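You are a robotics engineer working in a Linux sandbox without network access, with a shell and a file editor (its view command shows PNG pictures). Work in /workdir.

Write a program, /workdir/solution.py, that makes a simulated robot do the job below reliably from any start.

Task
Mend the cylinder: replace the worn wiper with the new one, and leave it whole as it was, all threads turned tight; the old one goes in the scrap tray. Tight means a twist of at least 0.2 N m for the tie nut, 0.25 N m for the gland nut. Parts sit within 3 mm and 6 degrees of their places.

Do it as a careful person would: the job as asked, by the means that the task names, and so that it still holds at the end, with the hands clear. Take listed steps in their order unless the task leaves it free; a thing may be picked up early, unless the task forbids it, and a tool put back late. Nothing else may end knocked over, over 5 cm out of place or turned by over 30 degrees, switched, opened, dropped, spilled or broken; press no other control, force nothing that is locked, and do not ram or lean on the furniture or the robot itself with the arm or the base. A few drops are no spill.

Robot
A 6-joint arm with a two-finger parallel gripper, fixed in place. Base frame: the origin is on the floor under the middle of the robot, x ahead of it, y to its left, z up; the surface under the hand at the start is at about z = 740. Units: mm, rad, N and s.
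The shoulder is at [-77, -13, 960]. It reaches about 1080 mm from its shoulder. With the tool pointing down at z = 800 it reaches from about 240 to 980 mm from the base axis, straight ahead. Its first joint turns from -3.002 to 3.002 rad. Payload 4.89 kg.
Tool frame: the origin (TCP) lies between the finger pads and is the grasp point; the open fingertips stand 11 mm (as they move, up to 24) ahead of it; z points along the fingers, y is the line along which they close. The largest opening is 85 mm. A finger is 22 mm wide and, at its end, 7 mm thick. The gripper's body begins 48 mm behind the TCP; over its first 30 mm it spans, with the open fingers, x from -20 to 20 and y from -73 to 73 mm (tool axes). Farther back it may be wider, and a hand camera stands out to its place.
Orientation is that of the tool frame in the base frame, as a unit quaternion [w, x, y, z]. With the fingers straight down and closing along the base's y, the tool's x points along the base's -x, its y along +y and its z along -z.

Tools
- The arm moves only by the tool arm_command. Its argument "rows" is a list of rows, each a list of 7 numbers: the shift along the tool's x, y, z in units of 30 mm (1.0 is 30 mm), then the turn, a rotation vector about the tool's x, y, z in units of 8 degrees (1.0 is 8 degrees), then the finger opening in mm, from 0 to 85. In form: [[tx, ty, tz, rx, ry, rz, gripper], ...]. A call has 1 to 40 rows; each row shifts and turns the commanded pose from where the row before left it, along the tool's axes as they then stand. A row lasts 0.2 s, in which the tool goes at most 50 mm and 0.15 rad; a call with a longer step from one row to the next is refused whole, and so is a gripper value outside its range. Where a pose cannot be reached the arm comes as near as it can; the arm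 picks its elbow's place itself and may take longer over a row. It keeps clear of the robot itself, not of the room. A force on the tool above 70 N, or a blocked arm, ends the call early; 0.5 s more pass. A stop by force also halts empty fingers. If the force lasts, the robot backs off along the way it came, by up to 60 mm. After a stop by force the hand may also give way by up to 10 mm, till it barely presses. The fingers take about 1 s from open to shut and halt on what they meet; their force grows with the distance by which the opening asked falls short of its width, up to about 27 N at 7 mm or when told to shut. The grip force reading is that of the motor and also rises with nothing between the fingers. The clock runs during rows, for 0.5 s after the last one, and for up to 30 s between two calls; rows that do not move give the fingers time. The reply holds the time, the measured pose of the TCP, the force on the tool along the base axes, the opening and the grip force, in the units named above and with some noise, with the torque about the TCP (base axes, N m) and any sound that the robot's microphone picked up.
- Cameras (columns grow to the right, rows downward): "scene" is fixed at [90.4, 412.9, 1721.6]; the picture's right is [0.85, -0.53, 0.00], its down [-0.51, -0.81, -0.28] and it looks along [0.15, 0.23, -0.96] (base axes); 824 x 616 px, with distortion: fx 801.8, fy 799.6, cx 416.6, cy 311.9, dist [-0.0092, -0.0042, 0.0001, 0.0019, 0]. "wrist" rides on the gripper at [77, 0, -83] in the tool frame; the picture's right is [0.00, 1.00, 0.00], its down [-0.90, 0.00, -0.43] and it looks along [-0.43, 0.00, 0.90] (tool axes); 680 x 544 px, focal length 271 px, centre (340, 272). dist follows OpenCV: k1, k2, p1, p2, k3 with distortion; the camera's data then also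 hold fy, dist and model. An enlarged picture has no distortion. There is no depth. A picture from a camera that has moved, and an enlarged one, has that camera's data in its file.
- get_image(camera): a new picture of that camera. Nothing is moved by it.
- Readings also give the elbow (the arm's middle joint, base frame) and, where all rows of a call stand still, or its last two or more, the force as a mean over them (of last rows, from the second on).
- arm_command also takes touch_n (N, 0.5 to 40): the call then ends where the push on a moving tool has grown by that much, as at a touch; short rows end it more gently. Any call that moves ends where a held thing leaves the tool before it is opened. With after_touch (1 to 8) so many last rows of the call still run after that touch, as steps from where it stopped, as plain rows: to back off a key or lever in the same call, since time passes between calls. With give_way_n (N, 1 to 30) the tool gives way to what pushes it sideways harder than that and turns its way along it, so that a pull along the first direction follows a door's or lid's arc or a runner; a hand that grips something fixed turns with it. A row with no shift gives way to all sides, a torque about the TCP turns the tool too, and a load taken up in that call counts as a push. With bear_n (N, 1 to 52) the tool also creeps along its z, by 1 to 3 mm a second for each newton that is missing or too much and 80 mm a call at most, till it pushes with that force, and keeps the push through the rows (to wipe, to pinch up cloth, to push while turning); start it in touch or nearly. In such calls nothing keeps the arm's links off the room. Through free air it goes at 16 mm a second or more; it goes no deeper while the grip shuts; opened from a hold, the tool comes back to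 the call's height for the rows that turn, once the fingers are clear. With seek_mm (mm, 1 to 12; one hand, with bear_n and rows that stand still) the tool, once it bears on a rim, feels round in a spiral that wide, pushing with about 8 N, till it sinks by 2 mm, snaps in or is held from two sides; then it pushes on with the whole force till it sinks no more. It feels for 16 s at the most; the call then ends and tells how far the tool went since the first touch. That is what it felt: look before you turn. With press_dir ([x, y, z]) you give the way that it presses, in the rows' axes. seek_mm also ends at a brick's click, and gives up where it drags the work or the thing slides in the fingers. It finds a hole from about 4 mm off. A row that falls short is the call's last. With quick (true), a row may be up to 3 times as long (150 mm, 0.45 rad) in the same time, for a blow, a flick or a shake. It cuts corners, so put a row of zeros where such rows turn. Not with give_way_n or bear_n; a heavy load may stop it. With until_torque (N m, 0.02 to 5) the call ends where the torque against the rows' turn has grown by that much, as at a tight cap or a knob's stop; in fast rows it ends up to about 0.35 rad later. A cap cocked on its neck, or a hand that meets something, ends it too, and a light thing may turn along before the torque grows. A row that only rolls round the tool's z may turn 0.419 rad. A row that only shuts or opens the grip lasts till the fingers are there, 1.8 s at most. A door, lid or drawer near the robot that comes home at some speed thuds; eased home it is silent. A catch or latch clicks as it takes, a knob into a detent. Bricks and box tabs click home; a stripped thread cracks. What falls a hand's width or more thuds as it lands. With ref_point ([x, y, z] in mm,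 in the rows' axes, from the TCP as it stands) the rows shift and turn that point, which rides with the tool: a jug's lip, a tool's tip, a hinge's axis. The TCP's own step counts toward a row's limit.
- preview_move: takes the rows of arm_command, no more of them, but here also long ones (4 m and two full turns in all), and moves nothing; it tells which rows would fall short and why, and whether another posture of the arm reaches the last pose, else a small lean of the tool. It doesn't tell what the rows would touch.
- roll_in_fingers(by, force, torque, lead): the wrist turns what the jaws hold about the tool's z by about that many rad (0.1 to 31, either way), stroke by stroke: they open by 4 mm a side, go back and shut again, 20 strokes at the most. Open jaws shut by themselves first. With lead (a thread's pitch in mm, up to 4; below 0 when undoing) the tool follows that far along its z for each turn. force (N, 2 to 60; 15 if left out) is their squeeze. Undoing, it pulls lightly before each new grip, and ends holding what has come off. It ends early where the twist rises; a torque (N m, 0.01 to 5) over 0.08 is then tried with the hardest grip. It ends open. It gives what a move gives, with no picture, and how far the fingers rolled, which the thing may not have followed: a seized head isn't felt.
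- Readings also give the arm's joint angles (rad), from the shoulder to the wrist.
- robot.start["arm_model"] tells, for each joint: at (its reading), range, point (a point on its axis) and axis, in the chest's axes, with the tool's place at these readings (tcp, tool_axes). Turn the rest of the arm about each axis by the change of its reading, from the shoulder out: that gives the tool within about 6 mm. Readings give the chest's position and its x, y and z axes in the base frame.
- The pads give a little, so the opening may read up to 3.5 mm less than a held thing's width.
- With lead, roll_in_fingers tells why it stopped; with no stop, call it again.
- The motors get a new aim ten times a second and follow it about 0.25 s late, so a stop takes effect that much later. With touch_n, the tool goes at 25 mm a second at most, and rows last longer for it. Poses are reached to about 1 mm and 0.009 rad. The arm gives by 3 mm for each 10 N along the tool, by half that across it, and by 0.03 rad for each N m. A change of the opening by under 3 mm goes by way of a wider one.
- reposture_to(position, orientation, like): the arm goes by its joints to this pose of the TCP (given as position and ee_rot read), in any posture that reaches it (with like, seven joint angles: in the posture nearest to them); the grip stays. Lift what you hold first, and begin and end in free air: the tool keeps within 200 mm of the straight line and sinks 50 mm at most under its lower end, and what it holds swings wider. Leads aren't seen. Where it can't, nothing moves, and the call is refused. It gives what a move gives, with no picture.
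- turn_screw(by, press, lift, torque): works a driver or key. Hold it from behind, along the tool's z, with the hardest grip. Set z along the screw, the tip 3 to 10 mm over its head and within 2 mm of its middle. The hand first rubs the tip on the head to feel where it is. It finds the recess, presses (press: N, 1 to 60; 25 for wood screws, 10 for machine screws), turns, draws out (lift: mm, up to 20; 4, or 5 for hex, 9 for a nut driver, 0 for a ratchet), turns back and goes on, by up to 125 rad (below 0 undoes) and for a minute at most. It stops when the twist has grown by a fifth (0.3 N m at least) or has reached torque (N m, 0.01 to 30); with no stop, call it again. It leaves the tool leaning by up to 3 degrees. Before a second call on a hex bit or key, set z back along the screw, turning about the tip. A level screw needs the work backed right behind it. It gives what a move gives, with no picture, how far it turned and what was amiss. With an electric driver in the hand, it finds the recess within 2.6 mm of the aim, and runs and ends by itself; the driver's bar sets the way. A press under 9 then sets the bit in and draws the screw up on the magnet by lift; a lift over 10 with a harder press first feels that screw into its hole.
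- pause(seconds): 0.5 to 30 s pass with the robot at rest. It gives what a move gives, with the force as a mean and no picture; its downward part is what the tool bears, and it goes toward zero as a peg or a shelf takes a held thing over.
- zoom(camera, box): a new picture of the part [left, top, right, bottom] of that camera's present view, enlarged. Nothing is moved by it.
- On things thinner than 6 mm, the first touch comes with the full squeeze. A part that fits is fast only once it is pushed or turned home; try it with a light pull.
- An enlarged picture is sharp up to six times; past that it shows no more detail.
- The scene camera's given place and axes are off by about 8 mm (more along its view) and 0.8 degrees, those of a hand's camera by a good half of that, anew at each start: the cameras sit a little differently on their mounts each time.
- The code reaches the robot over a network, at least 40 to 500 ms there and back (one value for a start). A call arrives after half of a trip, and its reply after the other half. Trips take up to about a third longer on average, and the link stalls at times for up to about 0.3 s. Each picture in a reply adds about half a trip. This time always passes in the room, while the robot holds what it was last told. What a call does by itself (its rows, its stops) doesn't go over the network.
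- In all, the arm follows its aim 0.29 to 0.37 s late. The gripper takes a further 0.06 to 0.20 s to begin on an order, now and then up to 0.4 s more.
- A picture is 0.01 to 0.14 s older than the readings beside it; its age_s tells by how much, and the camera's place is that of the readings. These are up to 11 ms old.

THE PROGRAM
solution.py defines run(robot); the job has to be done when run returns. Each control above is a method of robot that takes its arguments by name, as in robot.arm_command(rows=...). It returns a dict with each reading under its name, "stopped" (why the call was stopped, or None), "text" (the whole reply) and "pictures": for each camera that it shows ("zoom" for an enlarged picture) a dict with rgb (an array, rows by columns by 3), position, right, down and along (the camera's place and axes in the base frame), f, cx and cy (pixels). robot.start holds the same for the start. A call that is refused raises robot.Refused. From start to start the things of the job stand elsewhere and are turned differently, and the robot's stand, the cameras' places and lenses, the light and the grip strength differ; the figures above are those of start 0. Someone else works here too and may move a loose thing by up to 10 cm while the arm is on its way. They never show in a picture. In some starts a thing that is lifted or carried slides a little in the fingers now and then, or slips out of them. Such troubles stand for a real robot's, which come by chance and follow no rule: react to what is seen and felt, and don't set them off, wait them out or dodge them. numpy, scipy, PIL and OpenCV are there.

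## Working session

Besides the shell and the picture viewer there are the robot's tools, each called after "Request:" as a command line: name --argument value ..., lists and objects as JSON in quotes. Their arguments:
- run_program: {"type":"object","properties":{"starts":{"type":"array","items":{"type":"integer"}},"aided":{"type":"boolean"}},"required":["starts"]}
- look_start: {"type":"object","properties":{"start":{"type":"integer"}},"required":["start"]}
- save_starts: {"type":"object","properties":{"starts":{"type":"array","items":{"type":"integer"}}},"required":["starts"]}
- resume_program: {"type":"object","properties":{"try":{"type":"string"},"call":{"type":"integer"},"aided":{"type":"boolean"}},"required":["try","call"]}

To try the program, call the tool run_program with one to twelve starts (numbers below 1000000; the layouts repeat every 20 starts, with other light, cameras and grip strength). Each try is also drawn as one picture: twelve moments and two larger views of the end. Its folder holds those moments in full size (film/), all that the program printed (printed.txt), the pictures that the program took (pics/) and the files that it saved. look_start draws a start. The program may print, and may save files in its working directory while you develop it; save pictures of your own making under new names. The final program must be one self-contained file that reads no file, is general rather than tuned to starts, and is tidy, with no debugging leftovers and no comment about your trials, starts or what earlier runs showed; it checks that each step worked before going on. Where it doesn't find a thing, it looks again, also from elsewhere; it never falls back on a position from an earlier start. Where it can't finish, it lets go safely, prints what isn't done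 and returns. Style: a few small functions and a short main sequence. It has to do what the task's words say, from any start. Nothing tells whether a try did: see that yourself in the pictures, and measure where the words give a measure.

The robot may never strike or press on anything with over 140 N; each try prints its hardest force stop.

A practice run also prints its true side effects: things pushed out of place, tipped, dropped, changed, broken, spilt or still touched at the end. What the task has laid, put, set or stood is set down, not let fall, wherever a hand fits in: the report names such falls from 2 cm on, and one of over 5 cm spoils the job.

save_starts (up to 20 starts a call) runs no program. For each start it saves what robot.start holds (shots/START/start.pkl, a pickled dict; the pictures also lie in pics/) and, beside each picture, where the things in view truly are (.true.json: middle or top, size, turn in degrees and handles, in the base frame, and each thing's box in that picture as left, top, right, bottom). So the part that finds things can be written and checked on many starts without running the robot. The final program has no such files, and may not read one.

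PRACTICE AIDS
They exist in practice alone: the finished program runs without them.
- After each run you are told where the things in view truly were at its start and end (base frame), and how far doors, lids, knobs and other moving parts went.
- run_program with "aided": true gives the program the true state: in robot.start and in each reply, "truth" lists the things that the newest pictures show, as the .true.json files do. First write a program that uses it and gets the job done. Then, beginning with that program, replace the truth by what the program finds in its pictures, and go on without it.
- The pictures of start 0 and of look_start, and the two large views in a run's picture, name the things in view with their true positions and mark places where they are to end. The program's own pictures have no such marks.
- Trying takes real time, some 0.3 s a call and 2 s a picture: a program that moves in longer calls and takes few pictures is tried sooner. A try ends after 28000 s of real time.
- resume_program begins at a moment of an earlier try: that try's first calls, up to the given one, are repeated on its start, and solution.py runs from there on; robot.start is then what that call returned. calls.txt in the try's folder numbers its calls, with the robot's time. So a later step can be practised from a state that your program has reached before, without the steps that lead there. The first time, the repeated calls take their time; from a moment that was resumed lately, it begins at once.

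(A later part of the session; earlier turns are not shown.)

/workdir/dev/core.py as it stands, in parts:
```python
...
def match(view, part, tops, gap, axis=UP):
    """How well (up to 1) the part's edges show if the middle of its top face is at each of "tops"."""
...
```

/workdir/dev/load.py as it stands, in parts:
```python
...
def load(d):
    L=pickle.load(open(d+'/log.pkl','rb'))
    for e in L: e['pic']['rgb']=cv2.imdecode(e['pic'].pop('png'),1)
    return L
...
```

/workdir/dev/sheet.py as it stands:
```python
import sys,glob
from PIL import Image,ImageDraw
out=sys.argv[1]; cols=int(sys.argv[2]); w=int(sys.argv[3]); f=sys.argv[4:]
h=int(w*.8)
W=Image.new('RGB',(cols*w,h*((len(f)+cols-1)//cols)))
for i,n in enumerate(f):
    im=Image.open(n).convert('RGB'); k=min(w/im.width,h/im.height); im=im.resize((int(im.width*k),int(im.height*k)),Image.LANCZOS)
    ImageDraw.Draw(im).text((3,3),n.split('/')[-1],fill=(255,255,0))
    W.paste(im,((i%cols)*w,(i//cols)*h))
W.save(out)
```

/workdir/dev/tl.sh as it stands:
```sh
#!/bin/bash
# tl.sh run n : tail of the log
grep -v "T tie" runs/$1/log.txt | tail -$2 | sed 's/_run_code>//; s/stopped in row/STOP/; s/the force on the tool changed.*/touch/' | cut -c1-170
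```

View /workdir/v/a.png

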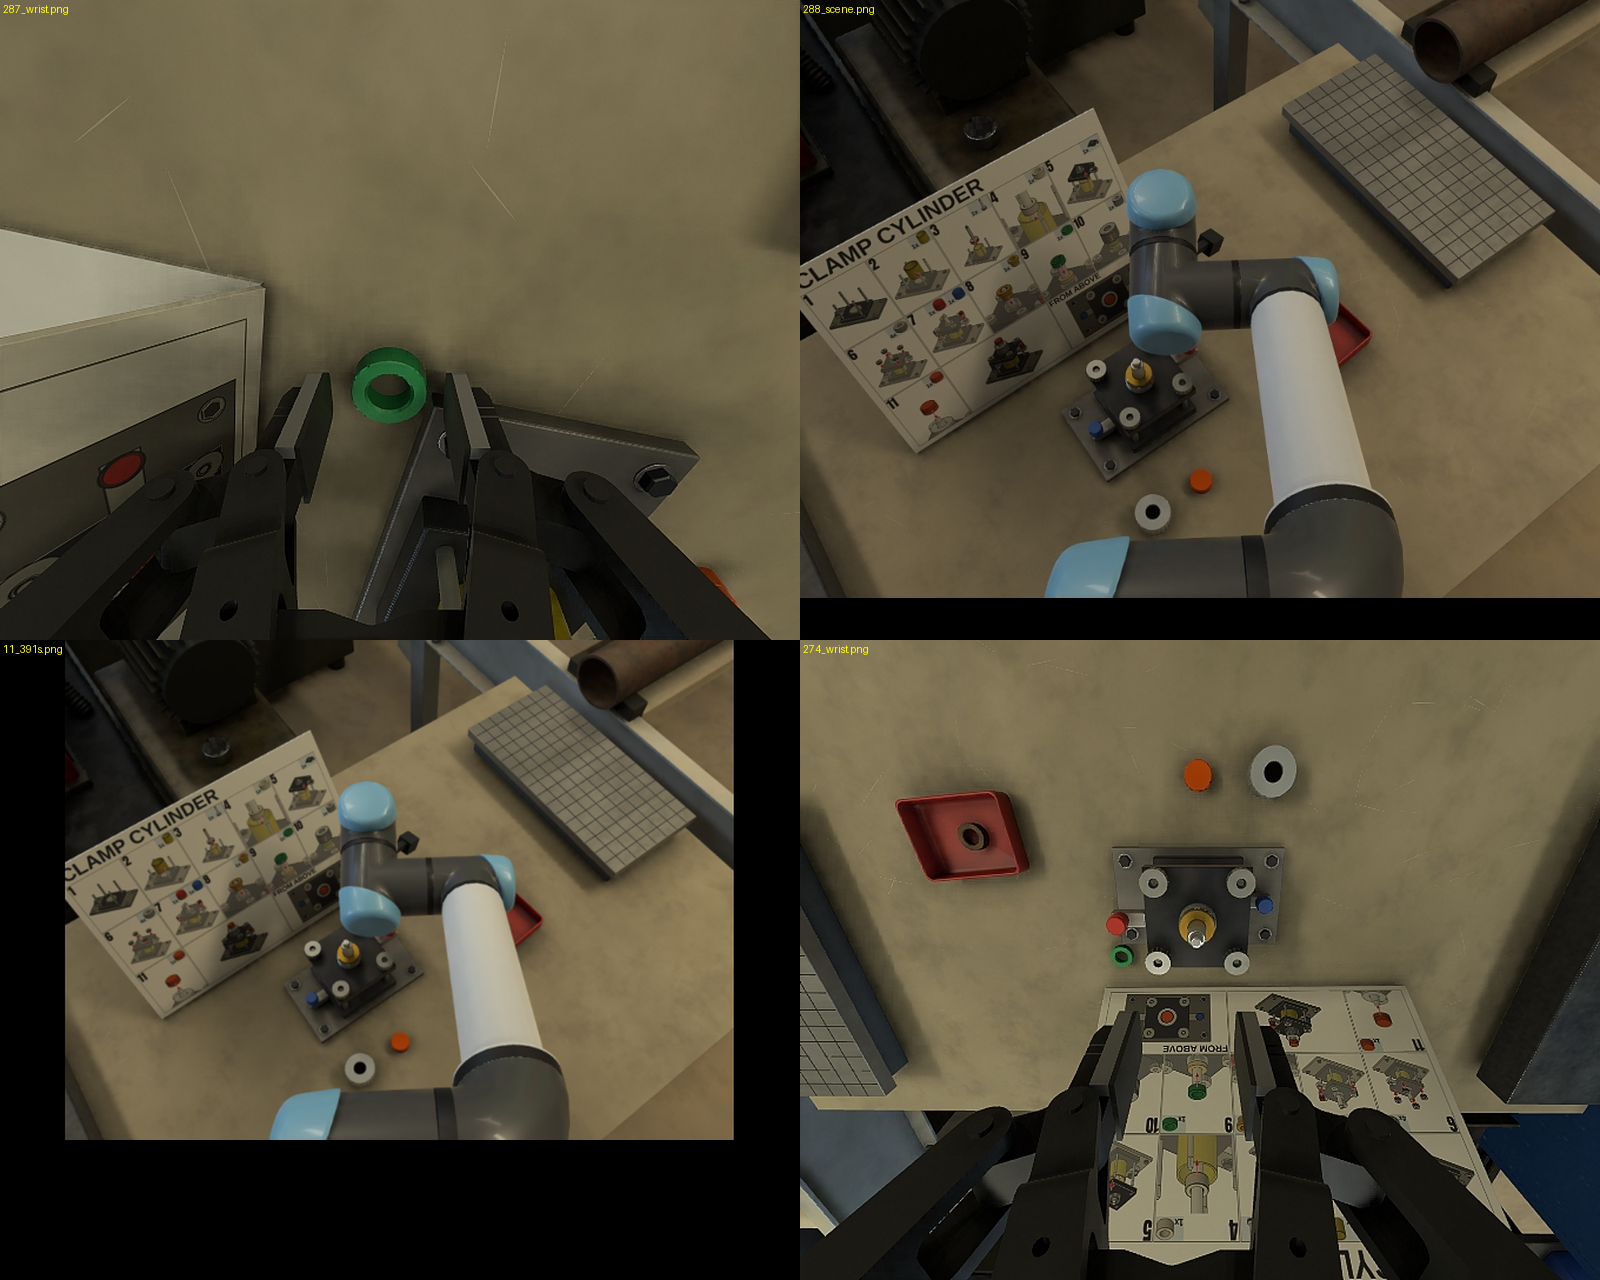

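```bash
cd /workdir; for s in 8 9 13; do echo == $s; bash dev/tl.sh 016_start$s 9; done; echo == 5; bash dev/tl.sh 016_start5 14; echo; grep -n -B4 -A12 "miss \[-41" runs/016_start15/log.txt | cut -c1-170
```

```text
== 8
375 714 settle>_g>go p[ -35.7 -131.6   56.1] t-0.01 z[ 2 -1] F[0.9 0.9 0. ] M[-0.03, 0.0, -0.03] w43.4/0  
376 716 settle>_g>go p[ -36.3 -132.6   56. ] t-0.01 z[ 2 -1] F[-0.4  0.6 -0.2] M[-0.02, 0.02, -0.01] w43.4/0  
377 718 reach_for>_g>go p[ -34.7 -130.9   26.7] t-0.02 z[-5  4] F[-0.1 -0.2  0.3] M[-0.03, -0.01, 0.0] w43.4/0  
378 720 settle>_g>go p[ -36.3 -132.3   25.9] t-0.01 z[ 2 -1] F[ 0.4 -0.2 -0.4] M[0.03, 0.0, 0.01] w43.4/0  
379 721 settle>_g>go p[ -36.3 -132.3   26. ] t-0.01 z[ 2 -1] F[0.1 2.1 0. ] M[-0.01, -0.01, 0.02] w43.4/0  
380 723 pick_up>clasp>fingers p[ -35.6 -132.5   26.8] t-0.01 z[ 2 -1] F[0.1 0.4 0.3] M[-0.02, 0.0, 0.0] w30.2/38  
381 726 rise>_g>go p[ -35.6 -132.2  181.9] t-0.01 z[-5 -7] F[ 0.1 -0.1 -0.6] M[0.02, -0.05, -0.01] w0.1/27 STOP 12: the held thing left the tool; the commanded pose is no
382 730 _run_module_as_main>_run_code p[ -35.6 -132.4  181.9] t-0.01 z[-4 -5] F[-0.7 -0.  -0.7] M[0.01, -0.01, 0.01] w0.1/27  
  T clamp pad [ 111.1 -138.2    8.8] yaw 89.0 tilt 0 z [ 0. 17.] 
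== 9
38 61 pull_off>_g>go p[ -0.4   0.2 197.8] t0.01 z[ 0 -2] F[0.4 0.4 0.4] M[0.0, 0.02, 0.0] w29.9/34  ['heard: pop']
39 63 rise>_g>go p[  1.    0.4 214.4] t0.01 z[ 0 -2] F[-0.2 -0.5  0.2] M[-0.03, -0.05, 0.02] w29.9/34  
40 65 park>_g>go p[  0.2 -90.7 231.8] t-0.01 z[-2  4] F[ 0.  -0.2  0.1] M[0.01, 0.03, -0.01] w29.9/34  
41 66 park>look p[  0.2 -90.6 231.7] t-0.01 z[-2  4] F[ 0.4  0.5 -0.2] M[0.0, 0.03, -0.01] w29.9/33  
  T clamp pad [ -0.3 -89.8 215.3] yaw -89.0 tilt 0 z [206. 223.] tool [-0.7  0.5 16.4]
  # free [   0. -132.    0.] 75.0
43 67 set_down>_g>go p[  -1.2 -132.7  213.8] t-0.02 z[6 2] F[-0.5 -0.1  0.5] M[0.01, -0.01, 0.0] w17.2/1  ['heard: thud']
44 71 _run_module_as_main>_run_code p[  -1.3 -132.6  213.7] t-0.02 z[6 2] F[ 1.   0.8 -1.3] M[0.0, -0.01, 0.06] w0.0/28  
  T clamp pad [  -9.3 -133.8    8.3] yaw -93.0 tilt 0 z [ 0. 17.] 
== 13
388 712 settle>_g>go p[  -0.6 -132.8   56.2] t-0.02 z[-2 -6] F[ 0.5  0.2 -0.3] M[0.03, 0.0, -0.04] w44.4/0  
389 714 settle>_g>go p[  -1.1 -131.9   56.1] t-0.02 z[0 6] F[ 0.5 -0.2  0.4] M[0.03, -0.01, 0.02] w44.4/0  
390 716 reach_for>_g>go p[  -2.3 -130.2   26.6] t-0.02 z[ 4 -1] F[-1.   0.8 -0.1] M[0.03, 0.02, 0.01] w44.4/0  
391 718 settle>_g>go p[  -0.5 -131.3   26.1] t-0.02 z[-3 -7] F[0.3 0.  0. ] M[0.0, 0.0, -0.02] w44.4/0  
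392 719 settle>_g>go p[  -1.3 -132.    26.1] t-0.02 z[-2  5] F[-1.1 -0.1  0.3] M[0.0, -0.04, 0.02] w44.4/0  
393 721 pick_up>clasp>fingers p[  -1.3 -132.    26.1] t-0.02 z[-2  5] F[0.3 0.1 0.5] M[0.01, 0.0, -0.02] w29.8/42  
394 723 rise>_g>go p[   2.3 -133.3  138.2] t-0.02 z[0 6] F[ 0.  -1.1  0.3] M[0.07, -0.03, 0.04] w0.1/33 STOP 9: the held thing left the tool; the commanded pose is now th
395 727 _run_module_as_main>_run_code p[   2.4 -133.   137.5] t-0.02 z[-2  5] F[-0.1 -0.2 -0.4] M[0.01, 0.0, 0.0] w0.1/34  
  T clamp pad [ -59.2 -122.8   15. ] yaw 30.0 tilt 86 z [-6. 34.] 
== 5
363 726 pick_up>_g>go p[  -2.7 -131.9   76.6] t0.01 z[ 0 -4] F[-0.3 -0.4 -1.5] M[-0.02, 0.0, 0.01] w44.5/0  
  # miss [-2.5 -0.8  0.4]
364 728 pick_up>look p[  -2.7 -131.9   76.8] t0.01 z[-1 -2] F[-0.2 -0.6  0.6] M[0.01, 0.01, -0.05] w44.5/0  
  # close [  -0.45 -131.     15.2 ] 0.95323354 0.01
366 730 pick_up>reach_for>fingers p[  -2.7 -131.9   76.8] t0.01 z[-1 -2] F[0.6 0.2 0.8] M[0.02, 0.02, 0.0] w44.5/0  
367 731 settle>_g>go p[   1.6 -130.6   56.6] t0.02 z[5 2] F[ 0.  -0.7  0.2] M[0.02, 0.01, 0.0] w44.5/0  
368 733 settle>_g>go p[  -0.1 -130.5   56.7] t0.01 z[-3 -1] F[ 0.2  0.2 -0.5] M[0.03, 0.01, -0.01] w44.5/0  
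369 734 settle>_g>go p[  -0.6 -131.5   55.6] t0.01 z[-3 -1] F[0.2 0.5 0.5] M[-0.02, 0.0, -0.01] w44.5/0  
370 737 reach_for>_g>go p[   1.5 -130.5   25.3] t0.01 z[3 3] F[ 0.6  0.8 -0.4] M[-0.02, 0.0, -0.03] w44.5/0  
371 739 settle>_g>go p[   0.2 -132.    26.6] t0.02 z[-2  1] F[-1.5 -0.2  0.3] M[-0.01, 0.01, 0.0] w44.5/0  
372 740 settle>_g>go p[  -0.7 -131.2   26.4] t0.02 z[-1 -2] F[0.7 0.3 0.5] M[0.02, 0.01, -0.02] w44.5/0  
373 742 pick_up>clasp>fingers p[  -0.6 -131.2   26.4] t0.02 z[-1 -2] F[-1.1  0.1 -0.5] M[-0.01, -0.03, 0.01] w0.0/23  
374 746 _run_module_as_main>_run_code p[  -0.7 -131.2   26.4] t0.02 z[-1 -2] F[-0.6  0.4  0.8] M[-0.01, 0.03, 0.01] w0.0/23  
  T clamp pad [  30.  -197.7    7.7] yaw -43.0 tilt 0 z [ 0. 17.] 

161-137 234 scrap>outlooks>look p[  0.7 -21.4 321.3] t-0.00 z[-7 -1] F[0.6 0.8 0.4] M[0.0, 0.0, 0.0] w28.8/33  
162-  T worn wiper [  0.8 -21.7 301.6] yaw -44.0 tilt 0 z [295. 306.] tool [ 0.2 -0.2 19.7]
163-  # tray [198.  28.  28.] [ 88. 116.]
164-139 237 set_down>_g>go p[156.2  17.7 234.8] t0.02 z[1 6] F[-0.   0.1  0.2] M[-0.06, 0.03, 0.01] w28.8/33  
165:  # miss [-41.8 -10.3  19.8]
166-140 238 set_down>in_hand>look p[156.1  17.7 234.9] t0.02 z[4 9] F[-0.4 -1.3  0. ] M[0.01, -0.01, 0.05] w28.8/32  
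167-  T worn wiper [156.3  18.2 214.6] yaw -46.0 tilt 1 z [209. 220.] tool [-0.3 -0.1 20.3]
168-  # in hand worn wiper [ 4.24 -0.05  6.99] 0.36035672
169-142 241 set_down>_g>go p[197.9  27.6  48.9] t0.02 z[ 1 -9] F[ 1.1 -0.3  0.1] M[0.0, -0.04, 0.01] w28.8/33  
170-143 244 set_down>_g>go p[197.6  27.1  30.1] t0.02 z[-4  0] F[ 0.6 -0.1  0.3] M[0.04, 0.0, -0.01] w28.8/32 stopped in row 12: the force on the tool changed by as much 
171-144 246 scrap>set_down>fingers p[197.5  27.   30.1] t0.02 z[-4  0] F[-0.4  0.2 -0.1] M[0.02, 0.02, -0.02] w38.8/0  
172-145 248 rise>_g>go p[196.1  24.9 143.4] t0.02 z[7 6] F[ 0.  -0.6 -1.3] M[-0.03, 0.0, 0.02] w38.8/0  
173-  # miss [ -1.4  -2.1 -71.6]
174-146 252 tighten_tie_nuts>_g>go p[ 38.8 -38.8 214.9] t-1.11 z[4 3] F[ 0.6 -0.2  0.2] M[-0.02, 0.03, -0.02] w38.8/0  
175-147 253 tighten_tie_nuts>reach_for>fingers p[ 38.8 -38.8 214.8] t-1.11 z[4 3] F[0.9 0.5 0.3] M[0.0, 0.01, 0.02] w40.2/0  
176-148 255 settle>_g>go p[ 39.1 -39.6 153.9] t-1.11 z[-6  1] F[-0.6 -0.6  0.5] M[0.04, 0.01, 0.01] w40.2/0  
177-149 256 settle>_g>go p[ 39.  -39.5 154.1] t-1.12 z[ 5 -5] F[ 0.8 -0.1 -0.1] M[-0.02, 0.0, 0.03] w40.2/0  
```

```bash
cd /workdir; python3 - <<'E'
import pickle
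s=pickle.load(open('shots/15/start.pkl','rb'))
print(s.keys()); print(s['arm_model']); print(s['text'][:1500])
E
ls runs/016_start13/pics | tail -4; ls runs/016_start8/pics | tail -4;  ls runs/016_start9/pics | tail -4
```

```text
dict_keys(['stopped', 'text', 'clock', 'position', 'ee_rot', 'force', 'moment', 'grip_width', 'grip_force', 'joint angles', 'elbow', 'chest position', 'chest axes', 'pictures', 'arm_model'])
{'at': [0.6997, -0.04643, 0.0, 1.67569, 1.62926, 1.5708, 0.6997], 'range': [[-2.96706, 2.96706], [-1.65806, 1.95477], [0.0, 0.0], [0.03491, 2.86234], [-1.15192, 4.76475], [-2.96706, 2.96706], [-3.05433, 3.05433]], 'point': [[60.0, 0.0, 0.0], [-28.9, 105.6, 0.0], [-28.9, 105.6, 0.0], [40.4, -7.4, 424.5], [339.8, 244.6, 401.7], [258.0, 341.8, 401.7], [334.5, 406.2, 301.7]], 'axis': [[0.0, 0.0, 1.0], [-0.644, 0.7651, 0.0], [0.0, 0.0, 0.0], [-0.644, 0.7651, 0.0], [0.644, -0.7651, 0.0], [-0.7651, -0.644, 0.0], [0.0, 0.0, -1.0]], 'slides': [False, False, False, False, False, False, False], 'tcp': [334.5, 406.2, 159.6], 'tool_axes': [[-1.0, 0.0, 0.0], [0.0, 1.0, 0.0], [0.0, 0.0, -1.0]]}
clock: 0.0
position: [334.6, 406.1, 1119.6]
ee_rot: [0.0, 0.0, 1.0, 0.0]
force: [-0.2, 0.6, 1.1]
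moment: [0.02, 0.0, 0.02]
grip_width: 85.5
grip_force: 0.1
joint angles: [0.7, -0.047, 0.0, 1.676, 1.628, 1.571, 0.7]
elbow: [40.2, -8.7, 1384.6]
chest position: [0.1, 0.1, 959.8]
chest axes: [[1.0, 0.0, 0.0], [0.0, 1.0, 0.0], [0.0, 0.0, 1.0]]
446_wrist.json
446_wrist.png
447_scene.json
447_scene.png
435_wrist.json
435_wrist.png
436_scene.json
436_scene.png
056_wrist.json
056_wrist.png
057_scene.json
057_scene.png
```

```bash
cd /workdir; python3 - <<'E'
import re,numpy as np,ast
np.set_printoptions(precision=0,suppress=True)
L=open('all.txt').read().split('\n'); S={};cur=None
for l in L:
    if l and l[0].isdigit(): cur=int(l.split()[0]); S[cur]={'chest':re.findall(r'\[[^\]]*\]',l)[3]}
    elif l.strip():
        m=re.match(r'\s+([a-z ]+) (\[.*?\]) (\[.*?\]) (\S+)',l); S[cur][m[1]]=(np.array(ast.literal_eval(m[2])),float(m[4]))
for k,s in S.items():
    if 'clamp pad' not in s: print(k,'no pad'); continue
    c,y=s['clamp pad']; y=np.radians(y); R=np.array([[np.cos(y),np.sin(y)],[-np.sin(y),np.cos(y)]])
    o=[]
    for n in ('wiper','scrap'):
        if n in s: o.append('%s %s r%.0f'%(n,R@(s[n][0]-c)[:2],np.linalg.norm(s[n][0][:2]-(60,0))))
    print(k,s['chest'],'yaw %.0f off %.0f r %.0f'%(np.degrees(y),np.degrees(y-(np.arctan2(c[1],c[0])-np.pi/2)),np.linalg.norm(c[:2]-(60,0))),*o)
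E
grep -h "in hand\|seated" runs/016_*/log.txt | sed 's/  # //' | sort | awk '{printf "%s | ", $0; if (NR%2==0) print ""}' | sed 's/in hand //g; s/  */ /g; s/\([0-9]\.[0-9][0-9]\)[0-9]*/\1/g' | head -70
```

```text
0 [0.2, 0.0, 960.1] yaw 0 off 23 r 705 wiper [-167.   13.] r685 scrap [  38. -151.] r580
1 [-0.1, 0.2, 959.9] yaw -45 off 13 r 741 wiper [200.  -5.] r798 scrap [ 116. -167.] r616
2 [-0.0, -0.1, 959.9] yaw -45 off 20 r 765 wiper [ 107. -173.] r653 scrap [258. -46.] r842
3 [0.0, -0.0, 959.9] yaw -45 off 23 r 782 wiper [-206.  -13.] r719 scrap [168.  55.] r906
4 [0.1, 0.1, 959.9] yaw -45 off 17 r 751 wiper [-33. 127.] r869 scrap [ -33. -137.] r610
5 [0.2, 0.1, 959.8] yaw -45 off 11 r 634 wiper [ 130. -116.] r556 scrap [260. -78.] r650
6 [-0.1, 0.0, 960.1] yaw -90 off 9 r 771 wiper [  49. -163.] r623 scrap [180.  31.] r850
7 [0.2, -0.0, 960.0] yaw -45 off 14 r 691 wiper [ -91. -118.] r561 scrap [  59. -143.] r570
8 [0.1, -0.1, 959.9] yaw -45 off 21 r 718 wiper [  37. -132.] r611 scrap [145.  84.] r852
9 [-0.0, 0.0, 959.9] yaw -90 off 14 r 684 wiper [233. -11.] r769 scrap [154.  69.] r802
10 [0.1, 0.0, 959.8] yaw -45 off 26 r 690 wiper [180.  -7.] r777 scrap [  48. -126.] r604
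11 [0.1, -0.1, 960.1] yaw -45 off 13 r 741 wiper [-136.   11.] r738 scrap [ 121. -121.] r660
12 [-0.1, -0.0, 960.0] yaw 0 off 19 r 691 wiper [  79. -145.] r581 scrap [161.  45.] r788
13 [-0.1, -0.1, 960.1] yaw -45 off 10 r 683 wiper [-146.    6.] r686 scrap [200.  30.] r764
14 [0.1, 0.1, 959.8] yaw -45 off 16 r 799 wiper [  34. -163.] r653 scrap [179.  26.] r883
15 [0.1, 0.1, 959.8] yaw -45 off 19 r 813 wiper [-141.  -69.] r715 scrap [199.  30.] r918
16 [0.0, -0.2, 960.0] yaw -90 off 18 r 699 wiper [102.  78.] r809 scrap [259. -70.] r766
17 [0.1, 0.1, 960.1] yaw 0 off 20 r 643 wiper [ 140. -129.] r581 scrap [252. -39.] r718
18 [0.0, 0.2, 960.0] yaw -45 off 21 r 718 wiper [165.  79.] r857 scrap [ 124. -167.] r626
19 [0.2, -0.0, 960.0] yaw -45 off 21 r 718 wiper [ -60. -108.] r596 scrap [  91. -160.] r613
113 184 seated>_g>go p[ 0.1 1.1 216. ] t0.00 z[4 5] F[-0.5 0.2 0.4] M[0.0, -0.01, 0.02] w54.9/0 | 114 185 _run_code>seated>look p[ -0.1 1. 216. ] t0.00 z[4 5] F[0. 0. 0.4] M[0.02, -0.01, 0.01] w54.9/0 | 
117 246 seated>_g>go p[ 1.5 -1.2 214. ] t0.01 z[-2 -6] F[0.9 0. 0.5] M[0.01, 0.0, 0.0] w55.3/0 | 118 248 _run_code>seated>look p[ 1.4 -1.2 214. ] t0.01 z[-2 -6] F[ 0.4 -0.6 0.1] M[-0.01, 0.02, -0.02] w55.3/0 | 
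120 213 seated>_g>go p[ -2.1 0.6 214.5] t-0.00 z[-2 -6] F[0.1 0.6 0.5] M[0.0, 0.02, 0.01] w55.0/0 | 121 211 seated>_g>go p[ -1.3 1. 216.3] t-0.00 z[-1 9] F[ 0.6 -0.6 -0.4] M[-0.04, 0.0, -0.04] w55.0/0 | 
121 214 _run_code>seated>look p[ -2.1 0.6 214.7] t-0.00 z[-2 -6] F[-0.5 -0.4 -0.3] M[-0.03, -0.02, -0.02] w55.0/0 | 122 212 _run_code>seated>look p[ -1.3 1. 216.3] t-0.00 z[-1 9] F[ 0.3 -0.6 -0.7] M[0.0, 0.0, -0.01] w55.0/0 | 
122 216 seated>_g>go p[ 0.3 -1.1 214.3] t0.01 z[-4 0] F[-0.1 0.3 0.1] M[-0.04, 0.0, -0.03] w54.9/0 | 123 218 _run_code>seated>look p[ 0.5 -1.1 214.4] t0.01 z[ 3 -3] F[ 0.7 -0.4 -0.1] M[-0.01, -0.04, -0.01] w54.9/0 | 
123 231 seated>_g>go p[ 0.8 -0.5 216.9] t-0.00 z[3 6] F[-0.4 -0.4 0.5] M[0.01, -0.02, -0.02] w54.9/0 | 123 235 seated>_g>go p[ 1.2 -2.4 215.6] t0.00 z[6 4] F[ 0.4 -0.1 1.1] M[0.04, -0.01, 0.0] w55.2/0 | 
124 233 _run_code>seated>look p[ 0.8 -0.6 216.9] t0.00 z[4 7] F[-0.1 -0.6 0. ] M[0.01, -0.03, -0.02] w54.9/0 | 124 237 _run_code>seated>look p[ 1.3 -2.5 215.6] t0.00 z[6 4] F[-0.6 -0. -0.2] M[0.0, 0.01, 0.0] w55.2/0 | 
125 256 seated>_g>go p[ -0.5 -0.4 214.7] t-0.00 z[-6 2] F[-0.3 -0.4 0.2] M[0.0, 0.01, -0.02] w54.5/0 | 126 210 seated>_g>go p[ 0.2 -0.7 214.8] t0.00 z[2 4] F[0.5 0.2 0.2] M[0.02, -0.01, -0.01] w55.6/0 | 
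126 258 _run_code>seated>look p[ -0.6 -0.6 214.7] t-0.00 z[-5 4] F[-0.3 -0.1 -0.6] M[0.02, 0.01, -0.01] w54.5/0 | 127 211 _run_code>seated>look p[ 0.2 -0.7 214.9] t0.00 z[2 4] F[-0.2 -0.3 1.3] M[0.01, 0.02, -0.06] w55.6/0 | 
127 230 seated>_g>go p[ -0.6 0.5 214.6] t-0.01 z[-3 3] F[ 0.1 -0.1 0.9] M[0.0, -0.01, 0.0] w54.8/0 | 128 231 _run_code>seated>look p[ -0.6 0.5 214.7] t-0.01 z[-3 3] F[ 0.4 -0.1 0.3] M[0.01, 0.0, 0.01] w54.8/0 | 
135 263 seated>_g>go p[ -2.3 -0.4 215.7] t0.00 z[0 0] F[0.1 0.4 0. ] M[0.03, 0.04, 0.01] w55.5/0 | 136 264 _run_code>seated>look p[ -2.3 -0.5 215.7] t-0.01 z[0 0] F[-0.4 0.2 0.1] M[0.0, -0.03, 0.01] w55.5/0 | 
24 38 seated>_g>go p[ 0.6 -0.1 214.1] t0.00 z[ 0 -6] F[ 0.9 -0.4 -0.4] M[0.0, 0.0, 0.03] w85.1/0 | 24 39 seated>_g>go p[ 0.3 -0.1 215.1] t0.00 z[-6 -6] F[-0.5 -0.2 -0.2] M[-0.02, -0.01, 0.03] w85.0/0 | 
24 42 seated>_g>go p[ -0.2 -1.4 215.5] t0.01 z[ 0 -4] F[-0. 0.9 -0.1] M[-0.02, 0.01, 0.0] w85.3/0 | 24 43 seated>_g>go p[ -0.9 -1.7 215.4] t0.00 z[ 0 -4] F[-0.4 0.5 -0.2] M[0.02, -0.02, 0.01] w85.5/0 | 
24 44 seated>_g>go p[ 0.3 1.2 215.3] t0.00 z[-2 -6] F[-0.1 -0. -0.1] M[-0.01, -0.02, 0.02] w85.1/0 | 24 45 seated>_g>go p[ 1.2 1.8 215.1] t0.00 z[ 4 -6] F[-0.5 -0.1 0.1] M[0.03, -0.03, 0.03] w85.3/0 | 
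24 45 seated>_g>go p[ -0.8 0.2 215. ] t0.00 z[-3 3] F[ 0.3 -0.1 -0.6] M[0.03, 0.0, -0.01] w85.2/0 | 24 46 seated>_g>go p[ 1. 1.3 216.4] t-0.00 z[-1 -1] F[ 0.5 -0.5 0.4] M[0.01, 0.0, -0.03] w85.3/0 | 
24 48 seated>_g>go p[ -1.5 1.2 213. ] t0.00 z[-4 0] F[-0.2 -0.6 0.4] M[-0.02, -0.02, 0.01] w85.0/0 | 24 50 seated>_g>go p[ -1.4 -0.1 214.4] t0.00 z[-4 0] F[0.6 0.4 0.7] M[-0.02, 0.03, -0.02] w85.3/0 | 
24 52 seated>_g>go p[ 0.2 0.1 215.1] t-0.00 z[ 5 -4] F[-0.9 0.2 -0.3] M[-0.01, 0.01, -0.01] w85.1/0 | 24 52 seated>_g>go p[ 0.8 0.3 215.2] t0.00 z[-4 0] F[-0. 1.2 -0.1] M[0.01, 0.03, -0.01] w85.0/0 | 
244 366 seated>_g>go p[ 0.5 -0.4 214.9] t-0.00 z[-4 2] F[-0. 0.7 -0.5] M[-0.01, -0.02, 0.02] w41.5/0 | 245 367 _run_code>seated>look p[ 0.4 -0.3 214.9] t-0.00 z[-4 2] F[-0.4 0.6 -0.9] M[-0.01, 0.01, 0.04] w41.5/0 | 
25 39 _run_code>seated>look p[ 0.7 -0. 214.2] t0.00 z[ 0 -6] F[-0. 0.4 -0.5] M[0.02, 0.02, 0.02] w85.1/0 | 25 40 _run_code>seated>look p[ 0.3 -0.1 215.2] t0.00 z[-6 -6] F[ 1.1 -0.6 1. ] M[-0.02, -0.01, 0.01] w85.0/0 | 
25 44 _run_code>seated>look p[ -0.2 -1.4 215.6] t0.01 z[ 0 -4] F[0.2 0.4 0.7] M[-0.02, 0.02, -0.02] w85.3/0 | 25 44 _run_code>seated>look p[ -0.9 -1.7 215.4] t0.00 z[ 0 -4] F[-0.6 -0.2 -0.8] M[-0.01, 0.0, -0.01] w85.5/0 | 
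25 45 _run_code>seated>look p[ 0.3 1.2 215.3] t0.01 z[-2 -6] F[-0.1 0.2 0.4] M[-0.01, -0.04, 0.02] w85.1/0 | 25 46 _run_code>seated>look p[ 1.3 1.7 215.2] t0.00 z[ 4 -6] F[-0.4 0.5 0.8] M[-0.03, 0.01, 0.01] w85.3/0 | 
25 47 _run_code>seated>look p[ -0.8 0.2 215.1] t0.00 z[-3 3] F[-1.1 0.5 -0.7] M[0.0, -0.02, -0.01] w85.2/0 | 25 48 _run_code>seated>look p[ 1. 1.3 216.5] t-0.00 z[-1 -1] F[-0.2 0.3 0.8] M[-0.01, 0.01, 0.04] w85.3/0 | 
25 49 _run_code>seated>look p[ -1.5 1.2 213.1] t0.00 z[-4 0] F[0.6 0.4 0.5] M[0.04, 0.01, 0.02] w85.0/0 | 25 51 _run_code>seated>look p[ -1.4 -0.1 214.4] t0.00 z[-4 2] F[0.8 0.4 0.4] M[0.0, 0.01, 0.03] w85.3/0 | 
25 54 _run_code>seated>look p[ 0.2 0.1 215.2] t-0.00 z[ 5 -4] F[ 0. 0. -0.1] M[-0.02, -0.07, 0.0] w85.1/0 | 25 54 _run_code>seated>look p[ 0.8 0.3 215.2] t0.00 z[-4 0] F[0.6 0.1 0.2] M[-0.04, 0.0, -0.03] w85.0/0 | 
255 505 seated>_g>go p[ -0.6 -0.1 214.6] t0.00 z[-2 -4] F[ 0.8 -0.5 0. ] M[0.01, 0.03, 0.03] w41.3/0 | 256 419 seated>_g>go p[ 0.3 -0.2 215.1] t-0.01 z[-4 0] F[ 0.1 -0.2 1.4] M[0.01, 0.01, -0.02] w40.9/0 | 
256 507 _run_code>seated>look p[ -0.5 -0.1 214.6] t0.00 z[-2 -4] F[-0.4 -0.4 -0.4] M[-0.03, 0.0, 0.03] w41.3/0 | 257 420 _run_code>seated>look p[ 0.3 -0.2 215.1] t-0.01 z[-4 0] F[-0.3 -0.6 0.1] M[0.0, 0.0, -0.02] w40.9/0 | 
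258 428 seated>_g>go p[ -0.4 -0.4 214.6] t0.00 z[5 7] F[-0.1 0.6 0. ] M[-0.01, -0.06, 0.01] w40.9/0 | 259 430 _run_code>seated>look p[ -0.3 -0.3 214.6] t0.00 z[5 7] F[-0.7 -0.4 0.2] M[0.03, -0.01, 0.03] w40.9/0 | 
265 456 seated>_g>go p[ 0.3 -0.1 214.9] t0.01 z[1 2] F[-0.3 -0.1 0.2] M[-0.02, 0.0, 0.0] w41.4/0 | 266 457 _run_code>seated>look p[ 0.3 -0.1 214.9] t0.01 z[1 2] F[0.7 0. 0.1] M[0.0, 0.0, 0.0] w41.4/0 | 
269 525 seated>_g>go p[ -0.3 0.7 215.2] t0.00 z[ 1 -7] F[-0.3 0.4 0.1] M[-0.01, -0.04, 0.0] w40.8/0 | 270 480 seated>_g>go p[ 0.1 0.4 214.8] t0.00 z[0 0] F[0.5 0.5 0.4] M[-0.02, 0.0, 0.0] w41.8/0 | 
270 526 _run_code>seated>look p[ -0.2 0.8 215.2] t0.00 z[ 0 -6] F[-0.4 -0.1 -0.1] M[0.0, 0.02, 0.01] w40.8/0 | 271 481 _run_code>seated>look p[ 0.1 0.4 214.8] t0.00 z[0 0] F[0.8 0. 0.4] M[0.0, -0.01, 0.0] w41.8/0 | 
272 494 seated>_g>go p[ 0.6 0.2 214.2] t-0.00 z[-4 0] F[-1.1 -1.3 -0.8] M[0.03, -0.03, -0.01] w41.2/0 | 273 496 _run_code>seated>look p[ 0.6 0.2 214.3] t-0.00 z[-4 0] F[0.7 0.4 0.9] M[0.02, 0.0, -0.01] w41.2/0 | 
277 462 seated>_g>go p[ -0.2 -0.1 214.8] t0.00 z[ 0 -4] F[-0.3 0.6 -1. ] M[-0.01, 0.01, 0.01] w40.8/0 | 278 463 _run_code>seated>look p[ -0.2 -0.1 214.7] t0.00 z[ 0 -4] F[-0. 0.1 0.1] M[-0.01, 0.01, -0.03] w40.8/0 | 
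279 517 seated>_g>go p[ -0.9 -0.1 215.1] t0.00 z[ 2 -1] F[-0.8 -0.1 0. ] M[-0.01, -0.03, 0.01] w41.3/0 | 280 519 _run_code>seated>look p[ -0.9 0. 215.2] t0.00 z[ 2 -1] F[ 0.2 0.1 -0.2] M[-0.01, -0.01, 0.06] w41.3/0 | 
321 502 seated>_g>go p[ -0.2 -0. 214.5] t-0.00 z[ 0 -4] F[-0. 0.6 0.1] M[0.03, -0.03, 0.02] w55.7/0 | 322 503 _run_code>seated>look p[ -0.2 -0. 214.5] t0.00 z[-1 -2] F[-0. 1.3 0.4] M[0.02, 0.02, 0.0] w55.7/0 | 
337 573 seated>_g>go p[ 0.4 0.9 215. ] t0.00 z[-4 6] F[-0. 0.1 -1.3] M[-0.01, 0.02, -0.03] w54.8/0 | 338 574 _run_code>seated>look p[ 0.3 0.8 215. ] t0.00 z[-4 6] F[-0.1 0.1 0.5] M[-0.01, 0.02, -0.02] w54.8/0 | 
340 612 seated>_g>go p[ -0.4 -0.3 215.6] t0.01 z[-1 3] F[ 0.9 -1.1 -0.1] M[-0.01, 0.01, -0.02] w54.9/0 | 341 587 seated>_g>go p[ -0.2 -1. 214.8] t-0.00 z[3 1] F[0.1 0.3 0.3] M[0.02, 0.02, 0.0] w55.5/0 | 
341 614 _run_code>seated>look p[ -0.4 -0.4 215.7] t0.01 z[-1 3] F[0.3 0.4 0.3] M[0.0, 0.03, 0.02] w54.9/0 | 342 589 _run_code>seated>look p[ -0.3 -1. 214.8] t0.00 z[3 3] F[-0.7 -0.7 -0.7] M[-0.03, -0.01, 0.01] w55.5/0 | 
343 697 seated>_g>go p[ 0.7 -0.2 215.6] t0.00 z[-6 2] F[-0.2 1.2 -0.2] M[0.0, 0.02, -0.02] w55.8/0 | 344 698 _run_code>seated>look p[ 0.7 -0.1 215.6] t0.00 z[-6 2] F[-0.4 -1.2 -0.5] M[0.01, 0.0, 0.01] w55.8/0 | 
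349 542 seated>_g>go p[ 0.5 0.7 215. ] t-0.00 z[3 3] F[-0.1 0.1 -0.1] M[-0.04, 0.05, -0.01] w42.3/0 | 350 543 _run_code>seated>look p[ 0.5 0.6 215. ] t-0.00 z[3 3] F[ 0.3 -0.4 -0.2] M[-0.01, -0.01, 0.0] w42.3/0 | 
354 709 seated>_g>go p[ 0. 0.5 215.5] t0.00 z[1 2] F[-0.4 0.2 -1.1] M[-0.02, -0.02, 0.01] w55.7/0 | 355 711 _run_code>seated>look p[ 0.1 0.6 215.5] t0.00 z[1 2] F[0.2 0.2 0.3] M[0.04, 0.01, -0.03] w55.7/0 | 
360 618 seated>_g>go p[ 0.8 0.6 214.6] t0.00 z[-1 -2] F[0.6 1.5 0.4] M[0.0, 0.0, -0.06] w55.5/0 | 361 619 _run_code>seated>look p[ 0.8 0.6 214.6] t0.01 z[-1 -2] F[-0.1 0.3 0.2] M[0.0, 0.01, -0.02] w55.5/0 | 
361 661 seated>_g>go p[ 0.7 -0.3 214.4] t0.00 z[0 3] F[-0.8 -0.3 -0.1] M[0.03, -0.03, 0.01] w54.5/0 | 361 692 seated>_g>go p[ -0.5 0.2 215. ] t0.00 z[0 0] F[ 0.6 -0.4 0.8] M[0.0, -0.01, -0.04] w54.8/0 | 
362 662 _run_code>seated>look p[ 0.8 -0.3 214.4] t0.00 z[0 3] F[ 0. -0.1 -0.7] M[0.0, 0.0, 0.01] w54.5/0 | 362 693 _run_code>seated>look p[ -0.5 0.2 215. ] t0.01 z[0 0] F[0. 0. 0.4] M[0.0, -0.01, 0.01] w54.8/0 | 
368 618 seated>_g>go p[ -0.5 0.4 214.7] t-0.01 z[ 7 -3] F[-0. 0.1 0. ] M[-0.01, -0.01, 0.02] w42.0/0 | 369 619 _run_code>seated>look p[ -0.4 0.3 214.8] t-0.01 z[ 6 -2] F[-0.9 -0.5 -0.4] M[-0.03, -0.04, 0.02] w42.0/0 | 
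370 631 seated>_g>go p[ 0.8 0.6 215. ] t0.00 z[-2 1] F[ 0.4 -0.4 -0.9] M[0.01, 0.01, 0.03] w42.0/0 | 370 661 seated>_g>go p[ -0.1 -0.3 214.7] t0.00 z[-2 -6] F[ 0.4 -0.5 0.1] M[0.01, -0.03, 0.01] w41.9/0 | 
371 632 _run_code>seated>look p[ 0.8 0.6 215.1] t0.00 z[-2 1] F[ 0.8 -0.6 0.5] M[0.03, 0.0, -0.01] w42.0/0 | 371 662 _run_code>seated>look p[ -0.1 -0.3 214.7] t0.00 z[-2 -6] F[ 0.6 -0.4 0.1] M[-0.03, -0.01, -0.01] w41.9/0 | 
371 749 seated>_g>go p[ 0.2 -0.3 214.5] t0.00 z[ 2 -8] F[0.1 0. 1.3] M[0.0, -0.04, 0.01] w42.5/0 | 372 751 _run_code>seated>look p[ 0.2 -0.4 214.6] t0.00 z[ 2 -6] F[ 0.3 0. -0.2] M[-0.01, 0.01, -0.02] w42.5/0 | 
373 690 seated>_g>go p[ 0.1 0. 214.2] t0.01 z[-5 -2] F[ 0.6 -0.3 0. ] M[0.04, 0.02, -0.02] w55.3/0 | 374 691 _run_code>seated>look p[ 0.1 0. 214.2] t0.01 z[-5 -2] F[ 0.9 -0.1 0. ] M[-0.05, -0.01, 0.01] w55.3/0 | 
389 707 seated>_g>go p[ 0.5 0.6 215.3] t0.00 z[-3 0] F[-0.2 -0.8 -0.1] M[0.0, 0.0, 0.0] w42.4/0 | 390 708 _run_code>seated>look p[ 0.5 0.6 215.2] t0.00 z[-3 0] F[ 0.2 0. -0.7] M[0.0, -0.01, 0.02] w42.4/0 | 
391 664 seated>_g>go p[ 0.2 0.8 214.7] t-0.00 z[ 2 -5] F[ 0.7 -0.1 0.1] M[0.03, 0.02, -0.03] w41.6/0 | 392 665 _run_code>seated>look p[ 0.2 0.8 214.6] t-0.00 z[ 2 -5] F[ 0.6 0. -0.3] M[0.03, -0.03, -0.05] w41.6/0 | 
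46 80 seated>_g>go p[ 0.1 0.1 215.8] t-0.01 z[2 4] F[-0.4 0.6 -0.2] M[0.01, 0.0, -0.02] w40.0/0 | 47 71 seated>_g>go p[ -0.7 0.3 216.1] t-0.00 z[1 2] F[ 0.4 0.6 -0.2] M[0.01, 0.0, -0.02] w39.5/0 | 
47 81 _run_code>seated>look p[ 0.1 0.1 215.8] t-0.01 z[2 4] F[ 0.6 0.2 -0.6] M[-0.03, 0.0, 0.01] w40.0/0 | 47 95 seated>_g>go p[ 0.6 0.1 216.5] t-0.01 z[6 2] F[ 0.1 -0.2 0.7] M[0.01, 0.0, 0.02] w40.0/0 | 
48 72 _run_code>seated>look p[ -0.6 0.2 216.2] t-0.00 z[3 1] F[-0.3 0.3 0.1] M[-0.01, -0.02, 0.03] w39.5/0 | 48 96 seated>_g>go p[ -0.3 0.1 214.5] t-0.00 z[ 1 -3] F[-0.1 -0. -0.1] M[-0.01, -0.01, 0.01] w39.7/0 | 
48 97 _run_code>seated>look p[ 0.6 0.1 216.6] t-0.01 z[6 4] F[0. 0. 0.3] M[0.02, -0.01, -0.01] w40.0/0 | 49 80 seated>_g>go p[ -0.8 -1.7 214. ] t-0.00 z[ 4 -2] F[-0.4 -0.7 -0.7] M[0.01, -0.01, -0.04] w39.9/0 | 
49 90 seated>_g>go p[ -0.5 -1. 214.4] t-0.01 z[ 1 -7] F[-0.6 0.3 0.5] M[0.03, 0.03, -0.01] w39.6/0 | 49 98 _run_code>seated>look p[ -0.2 0.1 214.6] t-0.00 z[ 1 -3] F[-0.4 1.2 -1.1] M[0.02, 0.01, 0.01] w39.7/0 | 
50 77 seated>_g>go p[ -0.4 1.7 214.2] t0.00 z[0 2] F[-0.4 -0.3 -0.4] M[0.03, 0.01, 0.0] w40.1/0 | 50 81 _run_code>seated>look p[ -0.7 -1.8 214. ] t-0.00 z[ 4 -2] F[-0. 0.7 0.3] M[-0.04, 0.0, 0.04] w39.9/0 | 
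50 91 _run_code>seated>look p[ -0.5 -1. 214.6] t-0.01 z[ 2 -5] F[0.1 0.4 1.3] M[0.01, 0.0, 0.02] w39.6/0 | 51 78 _run_code>seated>look p[ -0.4 1.9 214.5] t-0.00 z[0 2] F[-0.5 0.1 -0.5] M[0.0, 0.01, 0.01] w40.1/0 | 
51 88 seated>_g>go p[ -1.4 -1.5 214.4] t-0.00 z[-7 -1] F[ 0. -0.6 0.3] M[0.06, 0.01, -0.05] w39.9/0 | 52 85 seated>_g>go p[ 0.3 -2.1 213.7] t0.00 z[-1 -2] F[0.4 0.1 0.2] M[-0.03, -0.04, -0.01] w40.0/0 | 
52 89 _run_code>seated>look p[ -1.1 -1.2 215. ] t-0.00 z[-7 -1] F[-0.6 -0.1 -0.7] M[0.0, -0.01, 0.06] w39.9/0 | 53 86 _run_code>seated>look p[ 0.4 -2.1 213.7] t0.00 z[-1 -2] F[ 0.9 -0.2 -0.7] M[-0.01, 0.0, -0.01] w40.0/0 | 
53 94 seated>_g>go p[ -0.3 -0. 214.8] t0.00 z[ 4 -1] F[-0.5 -0.3 0.8] M[0.03, -0.06, 0.01] w40.3/0 | 53 99 seated>_g>go p[ 0.6 1.1 215.1] t-0.00 z[3 3] F[-0.5 1.1 0. ] M[0.05, 0.01, -0.03] w39.6/0 | 
54 101 _run_code>seated>look p[ 0.8 1. 215.2] t-0.00 z[3 3] F[ 0.4 0.4 -0.2] M[0.0, -0.02, 0.0] w39.6/0 | 54 95 _run_code>seated>look p[ -0.4 -0. 214.7] t0.00 z[ 4 -1] F[-0.7 -0.3 1.1] M[-0.04, 0.02, 0.01] w40.3/0 | 
clamp pad [ 9.63 0.16 -7.3 ] 0.41 | clamp pad [-0. -0.14 11.75] 0.80 | 
clamp pad [-0.12 -0.03 10.25] 0.84 | clamp pad [-0.27 -0.03 11.45] 0.78 | 
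clamp pad [-0.54 -0.02 11.45] 0.81 | clamp pad [-0.54 -0.1 11.45] 0.82 | 
clamp pad [-0.61 -0.14 10.8 ] 0.76 | clamp pad [-1.03 0.1 12.95] 0.82 | 
clamp pad [-1.07 -0.05 12.2 ] 0.76 | clamp pad [-1.09 -0.01 11.55] 0.71 | 
clamp pad [-1.1 0.1 11.75] 0.80 | clamp pad [-1.22 0.08 12.2 ] 0.83 | 
clamp pad [-1.25 -0.1 13.3 ] 0.79 | clamp pad [-1.34 0.03 11.55] 0.70 | 
clamp pad [-1.53 0.04 13.7 ] 0.82 | clamp pad [-1.56 0.05 12.45] 0.82 | 
clamp pad [-1.75 -0.08 12.55] 0.79 | clamp pad [-1.98 -0.04 13.25] 0.86 | 
```

```bash
cd /workdir; python3 - <<'E'
import pickle,glob,os
fs=[]
for s in (1,3,6,15):
    d=f'runs/016_start{s}'
    P=pickle.load(open(d+'/pics.pkl','rb')); F=sorted(f for f in glob.glob(d+'/pics/*.png') if not os.path.basename(f).startswith('000'))
    print(len(P),len(F))
    fs+=[f for p,f in zip(P,F) if 'in_hand' in p['who']]
os.system('python3 dev/sheet.py v/a.png 6 280 '+' '.join(fs))
E
```

```text
28 28
28 28
28 28
28 28
```

View /workdir/v/a.png

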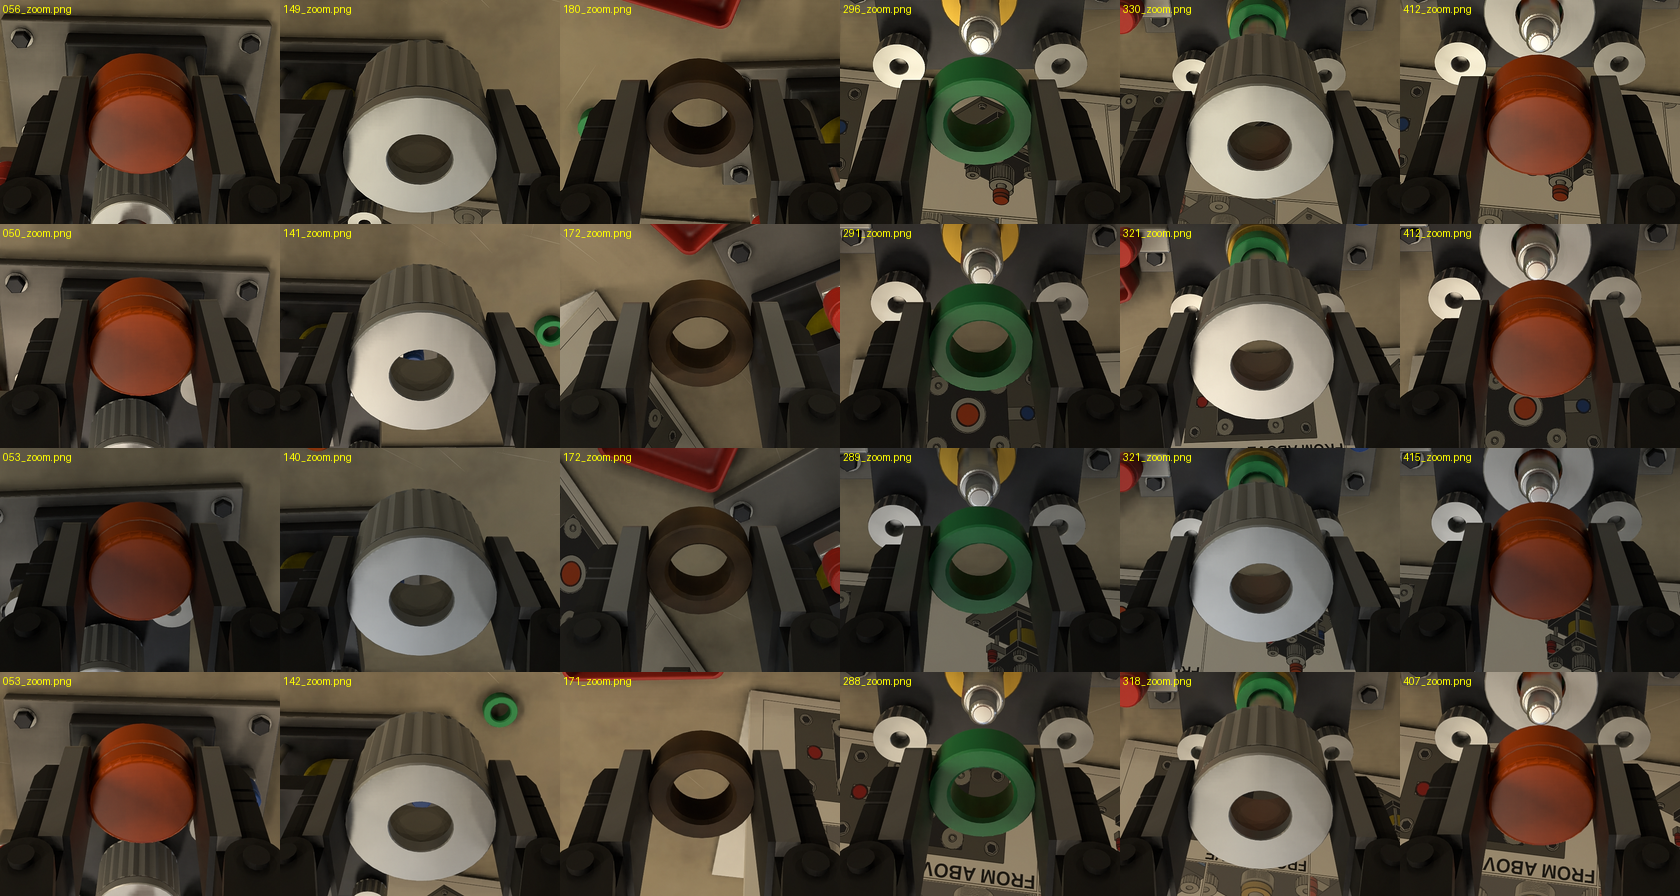

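```bash
cd /workdir; for s in 1 15; do grep -h "# put on\|# seated\|snap\|pop\|click" runs/016_start$s/log.txt | sed 's/stopped in row.*\[/STOP [/' | cut -c1-140; done; grep -h "# in hand" runs/016_*/log.txt | python3 -c "
import sys,re,numpy as np,collections
D=collections.defaultdict(list)
for l in sys.stdin:
    m=re.match(r'\s*# in hand (.*?) \[(.*)\] (\S+)',l); D[m[1]].append([*map(float,m[2].split()),float(m[3])])
for k,v in D.items(): print(k,len(v),np.median(v,0).round(2),np.percentile(v,[10,90],axis=0).round(2).tolist())"
```

```text
  # seated clamp pad [0.  0.  0.3] 0.95281225
38 65 pull_off>_g>go p[ -0.6   0.4 198.4] t-0.00 z[0 0] F[ 0.5 -0.1 -0.3] M[0.01, -0.02, 0.0] w30.3/30  ['heard: pop']
  # seated gland nut [0.  0.  0.3] 0.93979496
  # seated worn wiper [ 0.  0. -3.] 0.4049802
  # put on [ 0.04  0.54 -1.43] [-0.43  0.71  1.4 ]
  # seated new wiper [0.  0.  0.6] 0.7534062
  # put on [0.21 1.21 5.27] [-0.56 -0.71  1.1 ]
  # seated gland nut [0.   0.   0.15] 0.95731163
367 656 put_on>_g>go p[  0.4  -1.2 174.3] t0.00 z[0 6] F[-2.3  3.   8.7] M[0.07, 0.06, -0.03] w29.9/31  ['heard: snap']
  # put on [ 0.39  0.16 -0.43] [-2.27  2.96  8.7 ]
  # seated clamp pad [ 0.   0.  -0.3] 0.94822
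  # seated clamp pad [ 0.   0.  -0.3] 0.9574253
36 59 pull_off>_g>go p[ -0.7   0.2 197.3] t-0.00 z[-2  1] F[-0.6  0.1 -0.4] M[0.02, 0.01, 0.0] w30.0/33  ['heard: pop']
  # seated gland nut [0.   0.   0.15] 0.9262871
  # seated worn wiper [ 0.    0.   -4.65] 0.38586995
  # put on [-0.23  0.27 -2.08] [1.55 0.57 7.  ]
  # seated new wiper [ 0.    0.   -0.45] 0.74296147
  # put on [0.04 0.73 6.52] [ 2.33  0.78 -0.4 ]
  # seated gland nut [ 0.   0.  -0.3] 0.9482352
365 614 put_on>_g>go p[ -0.4  -0.4 173.6] t0.00 z[-5  4] F[-0.6  1.3  6.3] M[0.02, 0.01, 0.01] w29.9/32  ['heard: snap']
  # put on [-0.47  0.66 -1.33] [-0.57  1.27  6.3 ]
  # seated clamp pad [ 0.   0.  -0.9] 0.95452523
clamp pad 18 [-1.08 -0.02 11.75  0.8 ] [[-1.62, -0.11, 10.64, 0.71], [-0.08, 0.1, 13.26, 0.84]]
gland nut 21 [-1.18  0.04  1.65  0.99] [[-1.94, -0.08, 0.65, 0.98], [-0.75, 0.16, 6.5, 1.0]]
worn wiper 11 [ 2.7  -0.05 12.35  0.51] [[0.06, -0.17, 6.99, 0.45], [5.83, 0.11, 14.95, 0.78]]
new wiper 10 [-1.19 -0.05 16.65  0.86] [[-1.57, -0.2, 15.55, 0.81], [-0.42, 0.2, 17.33, 0.9]]
```

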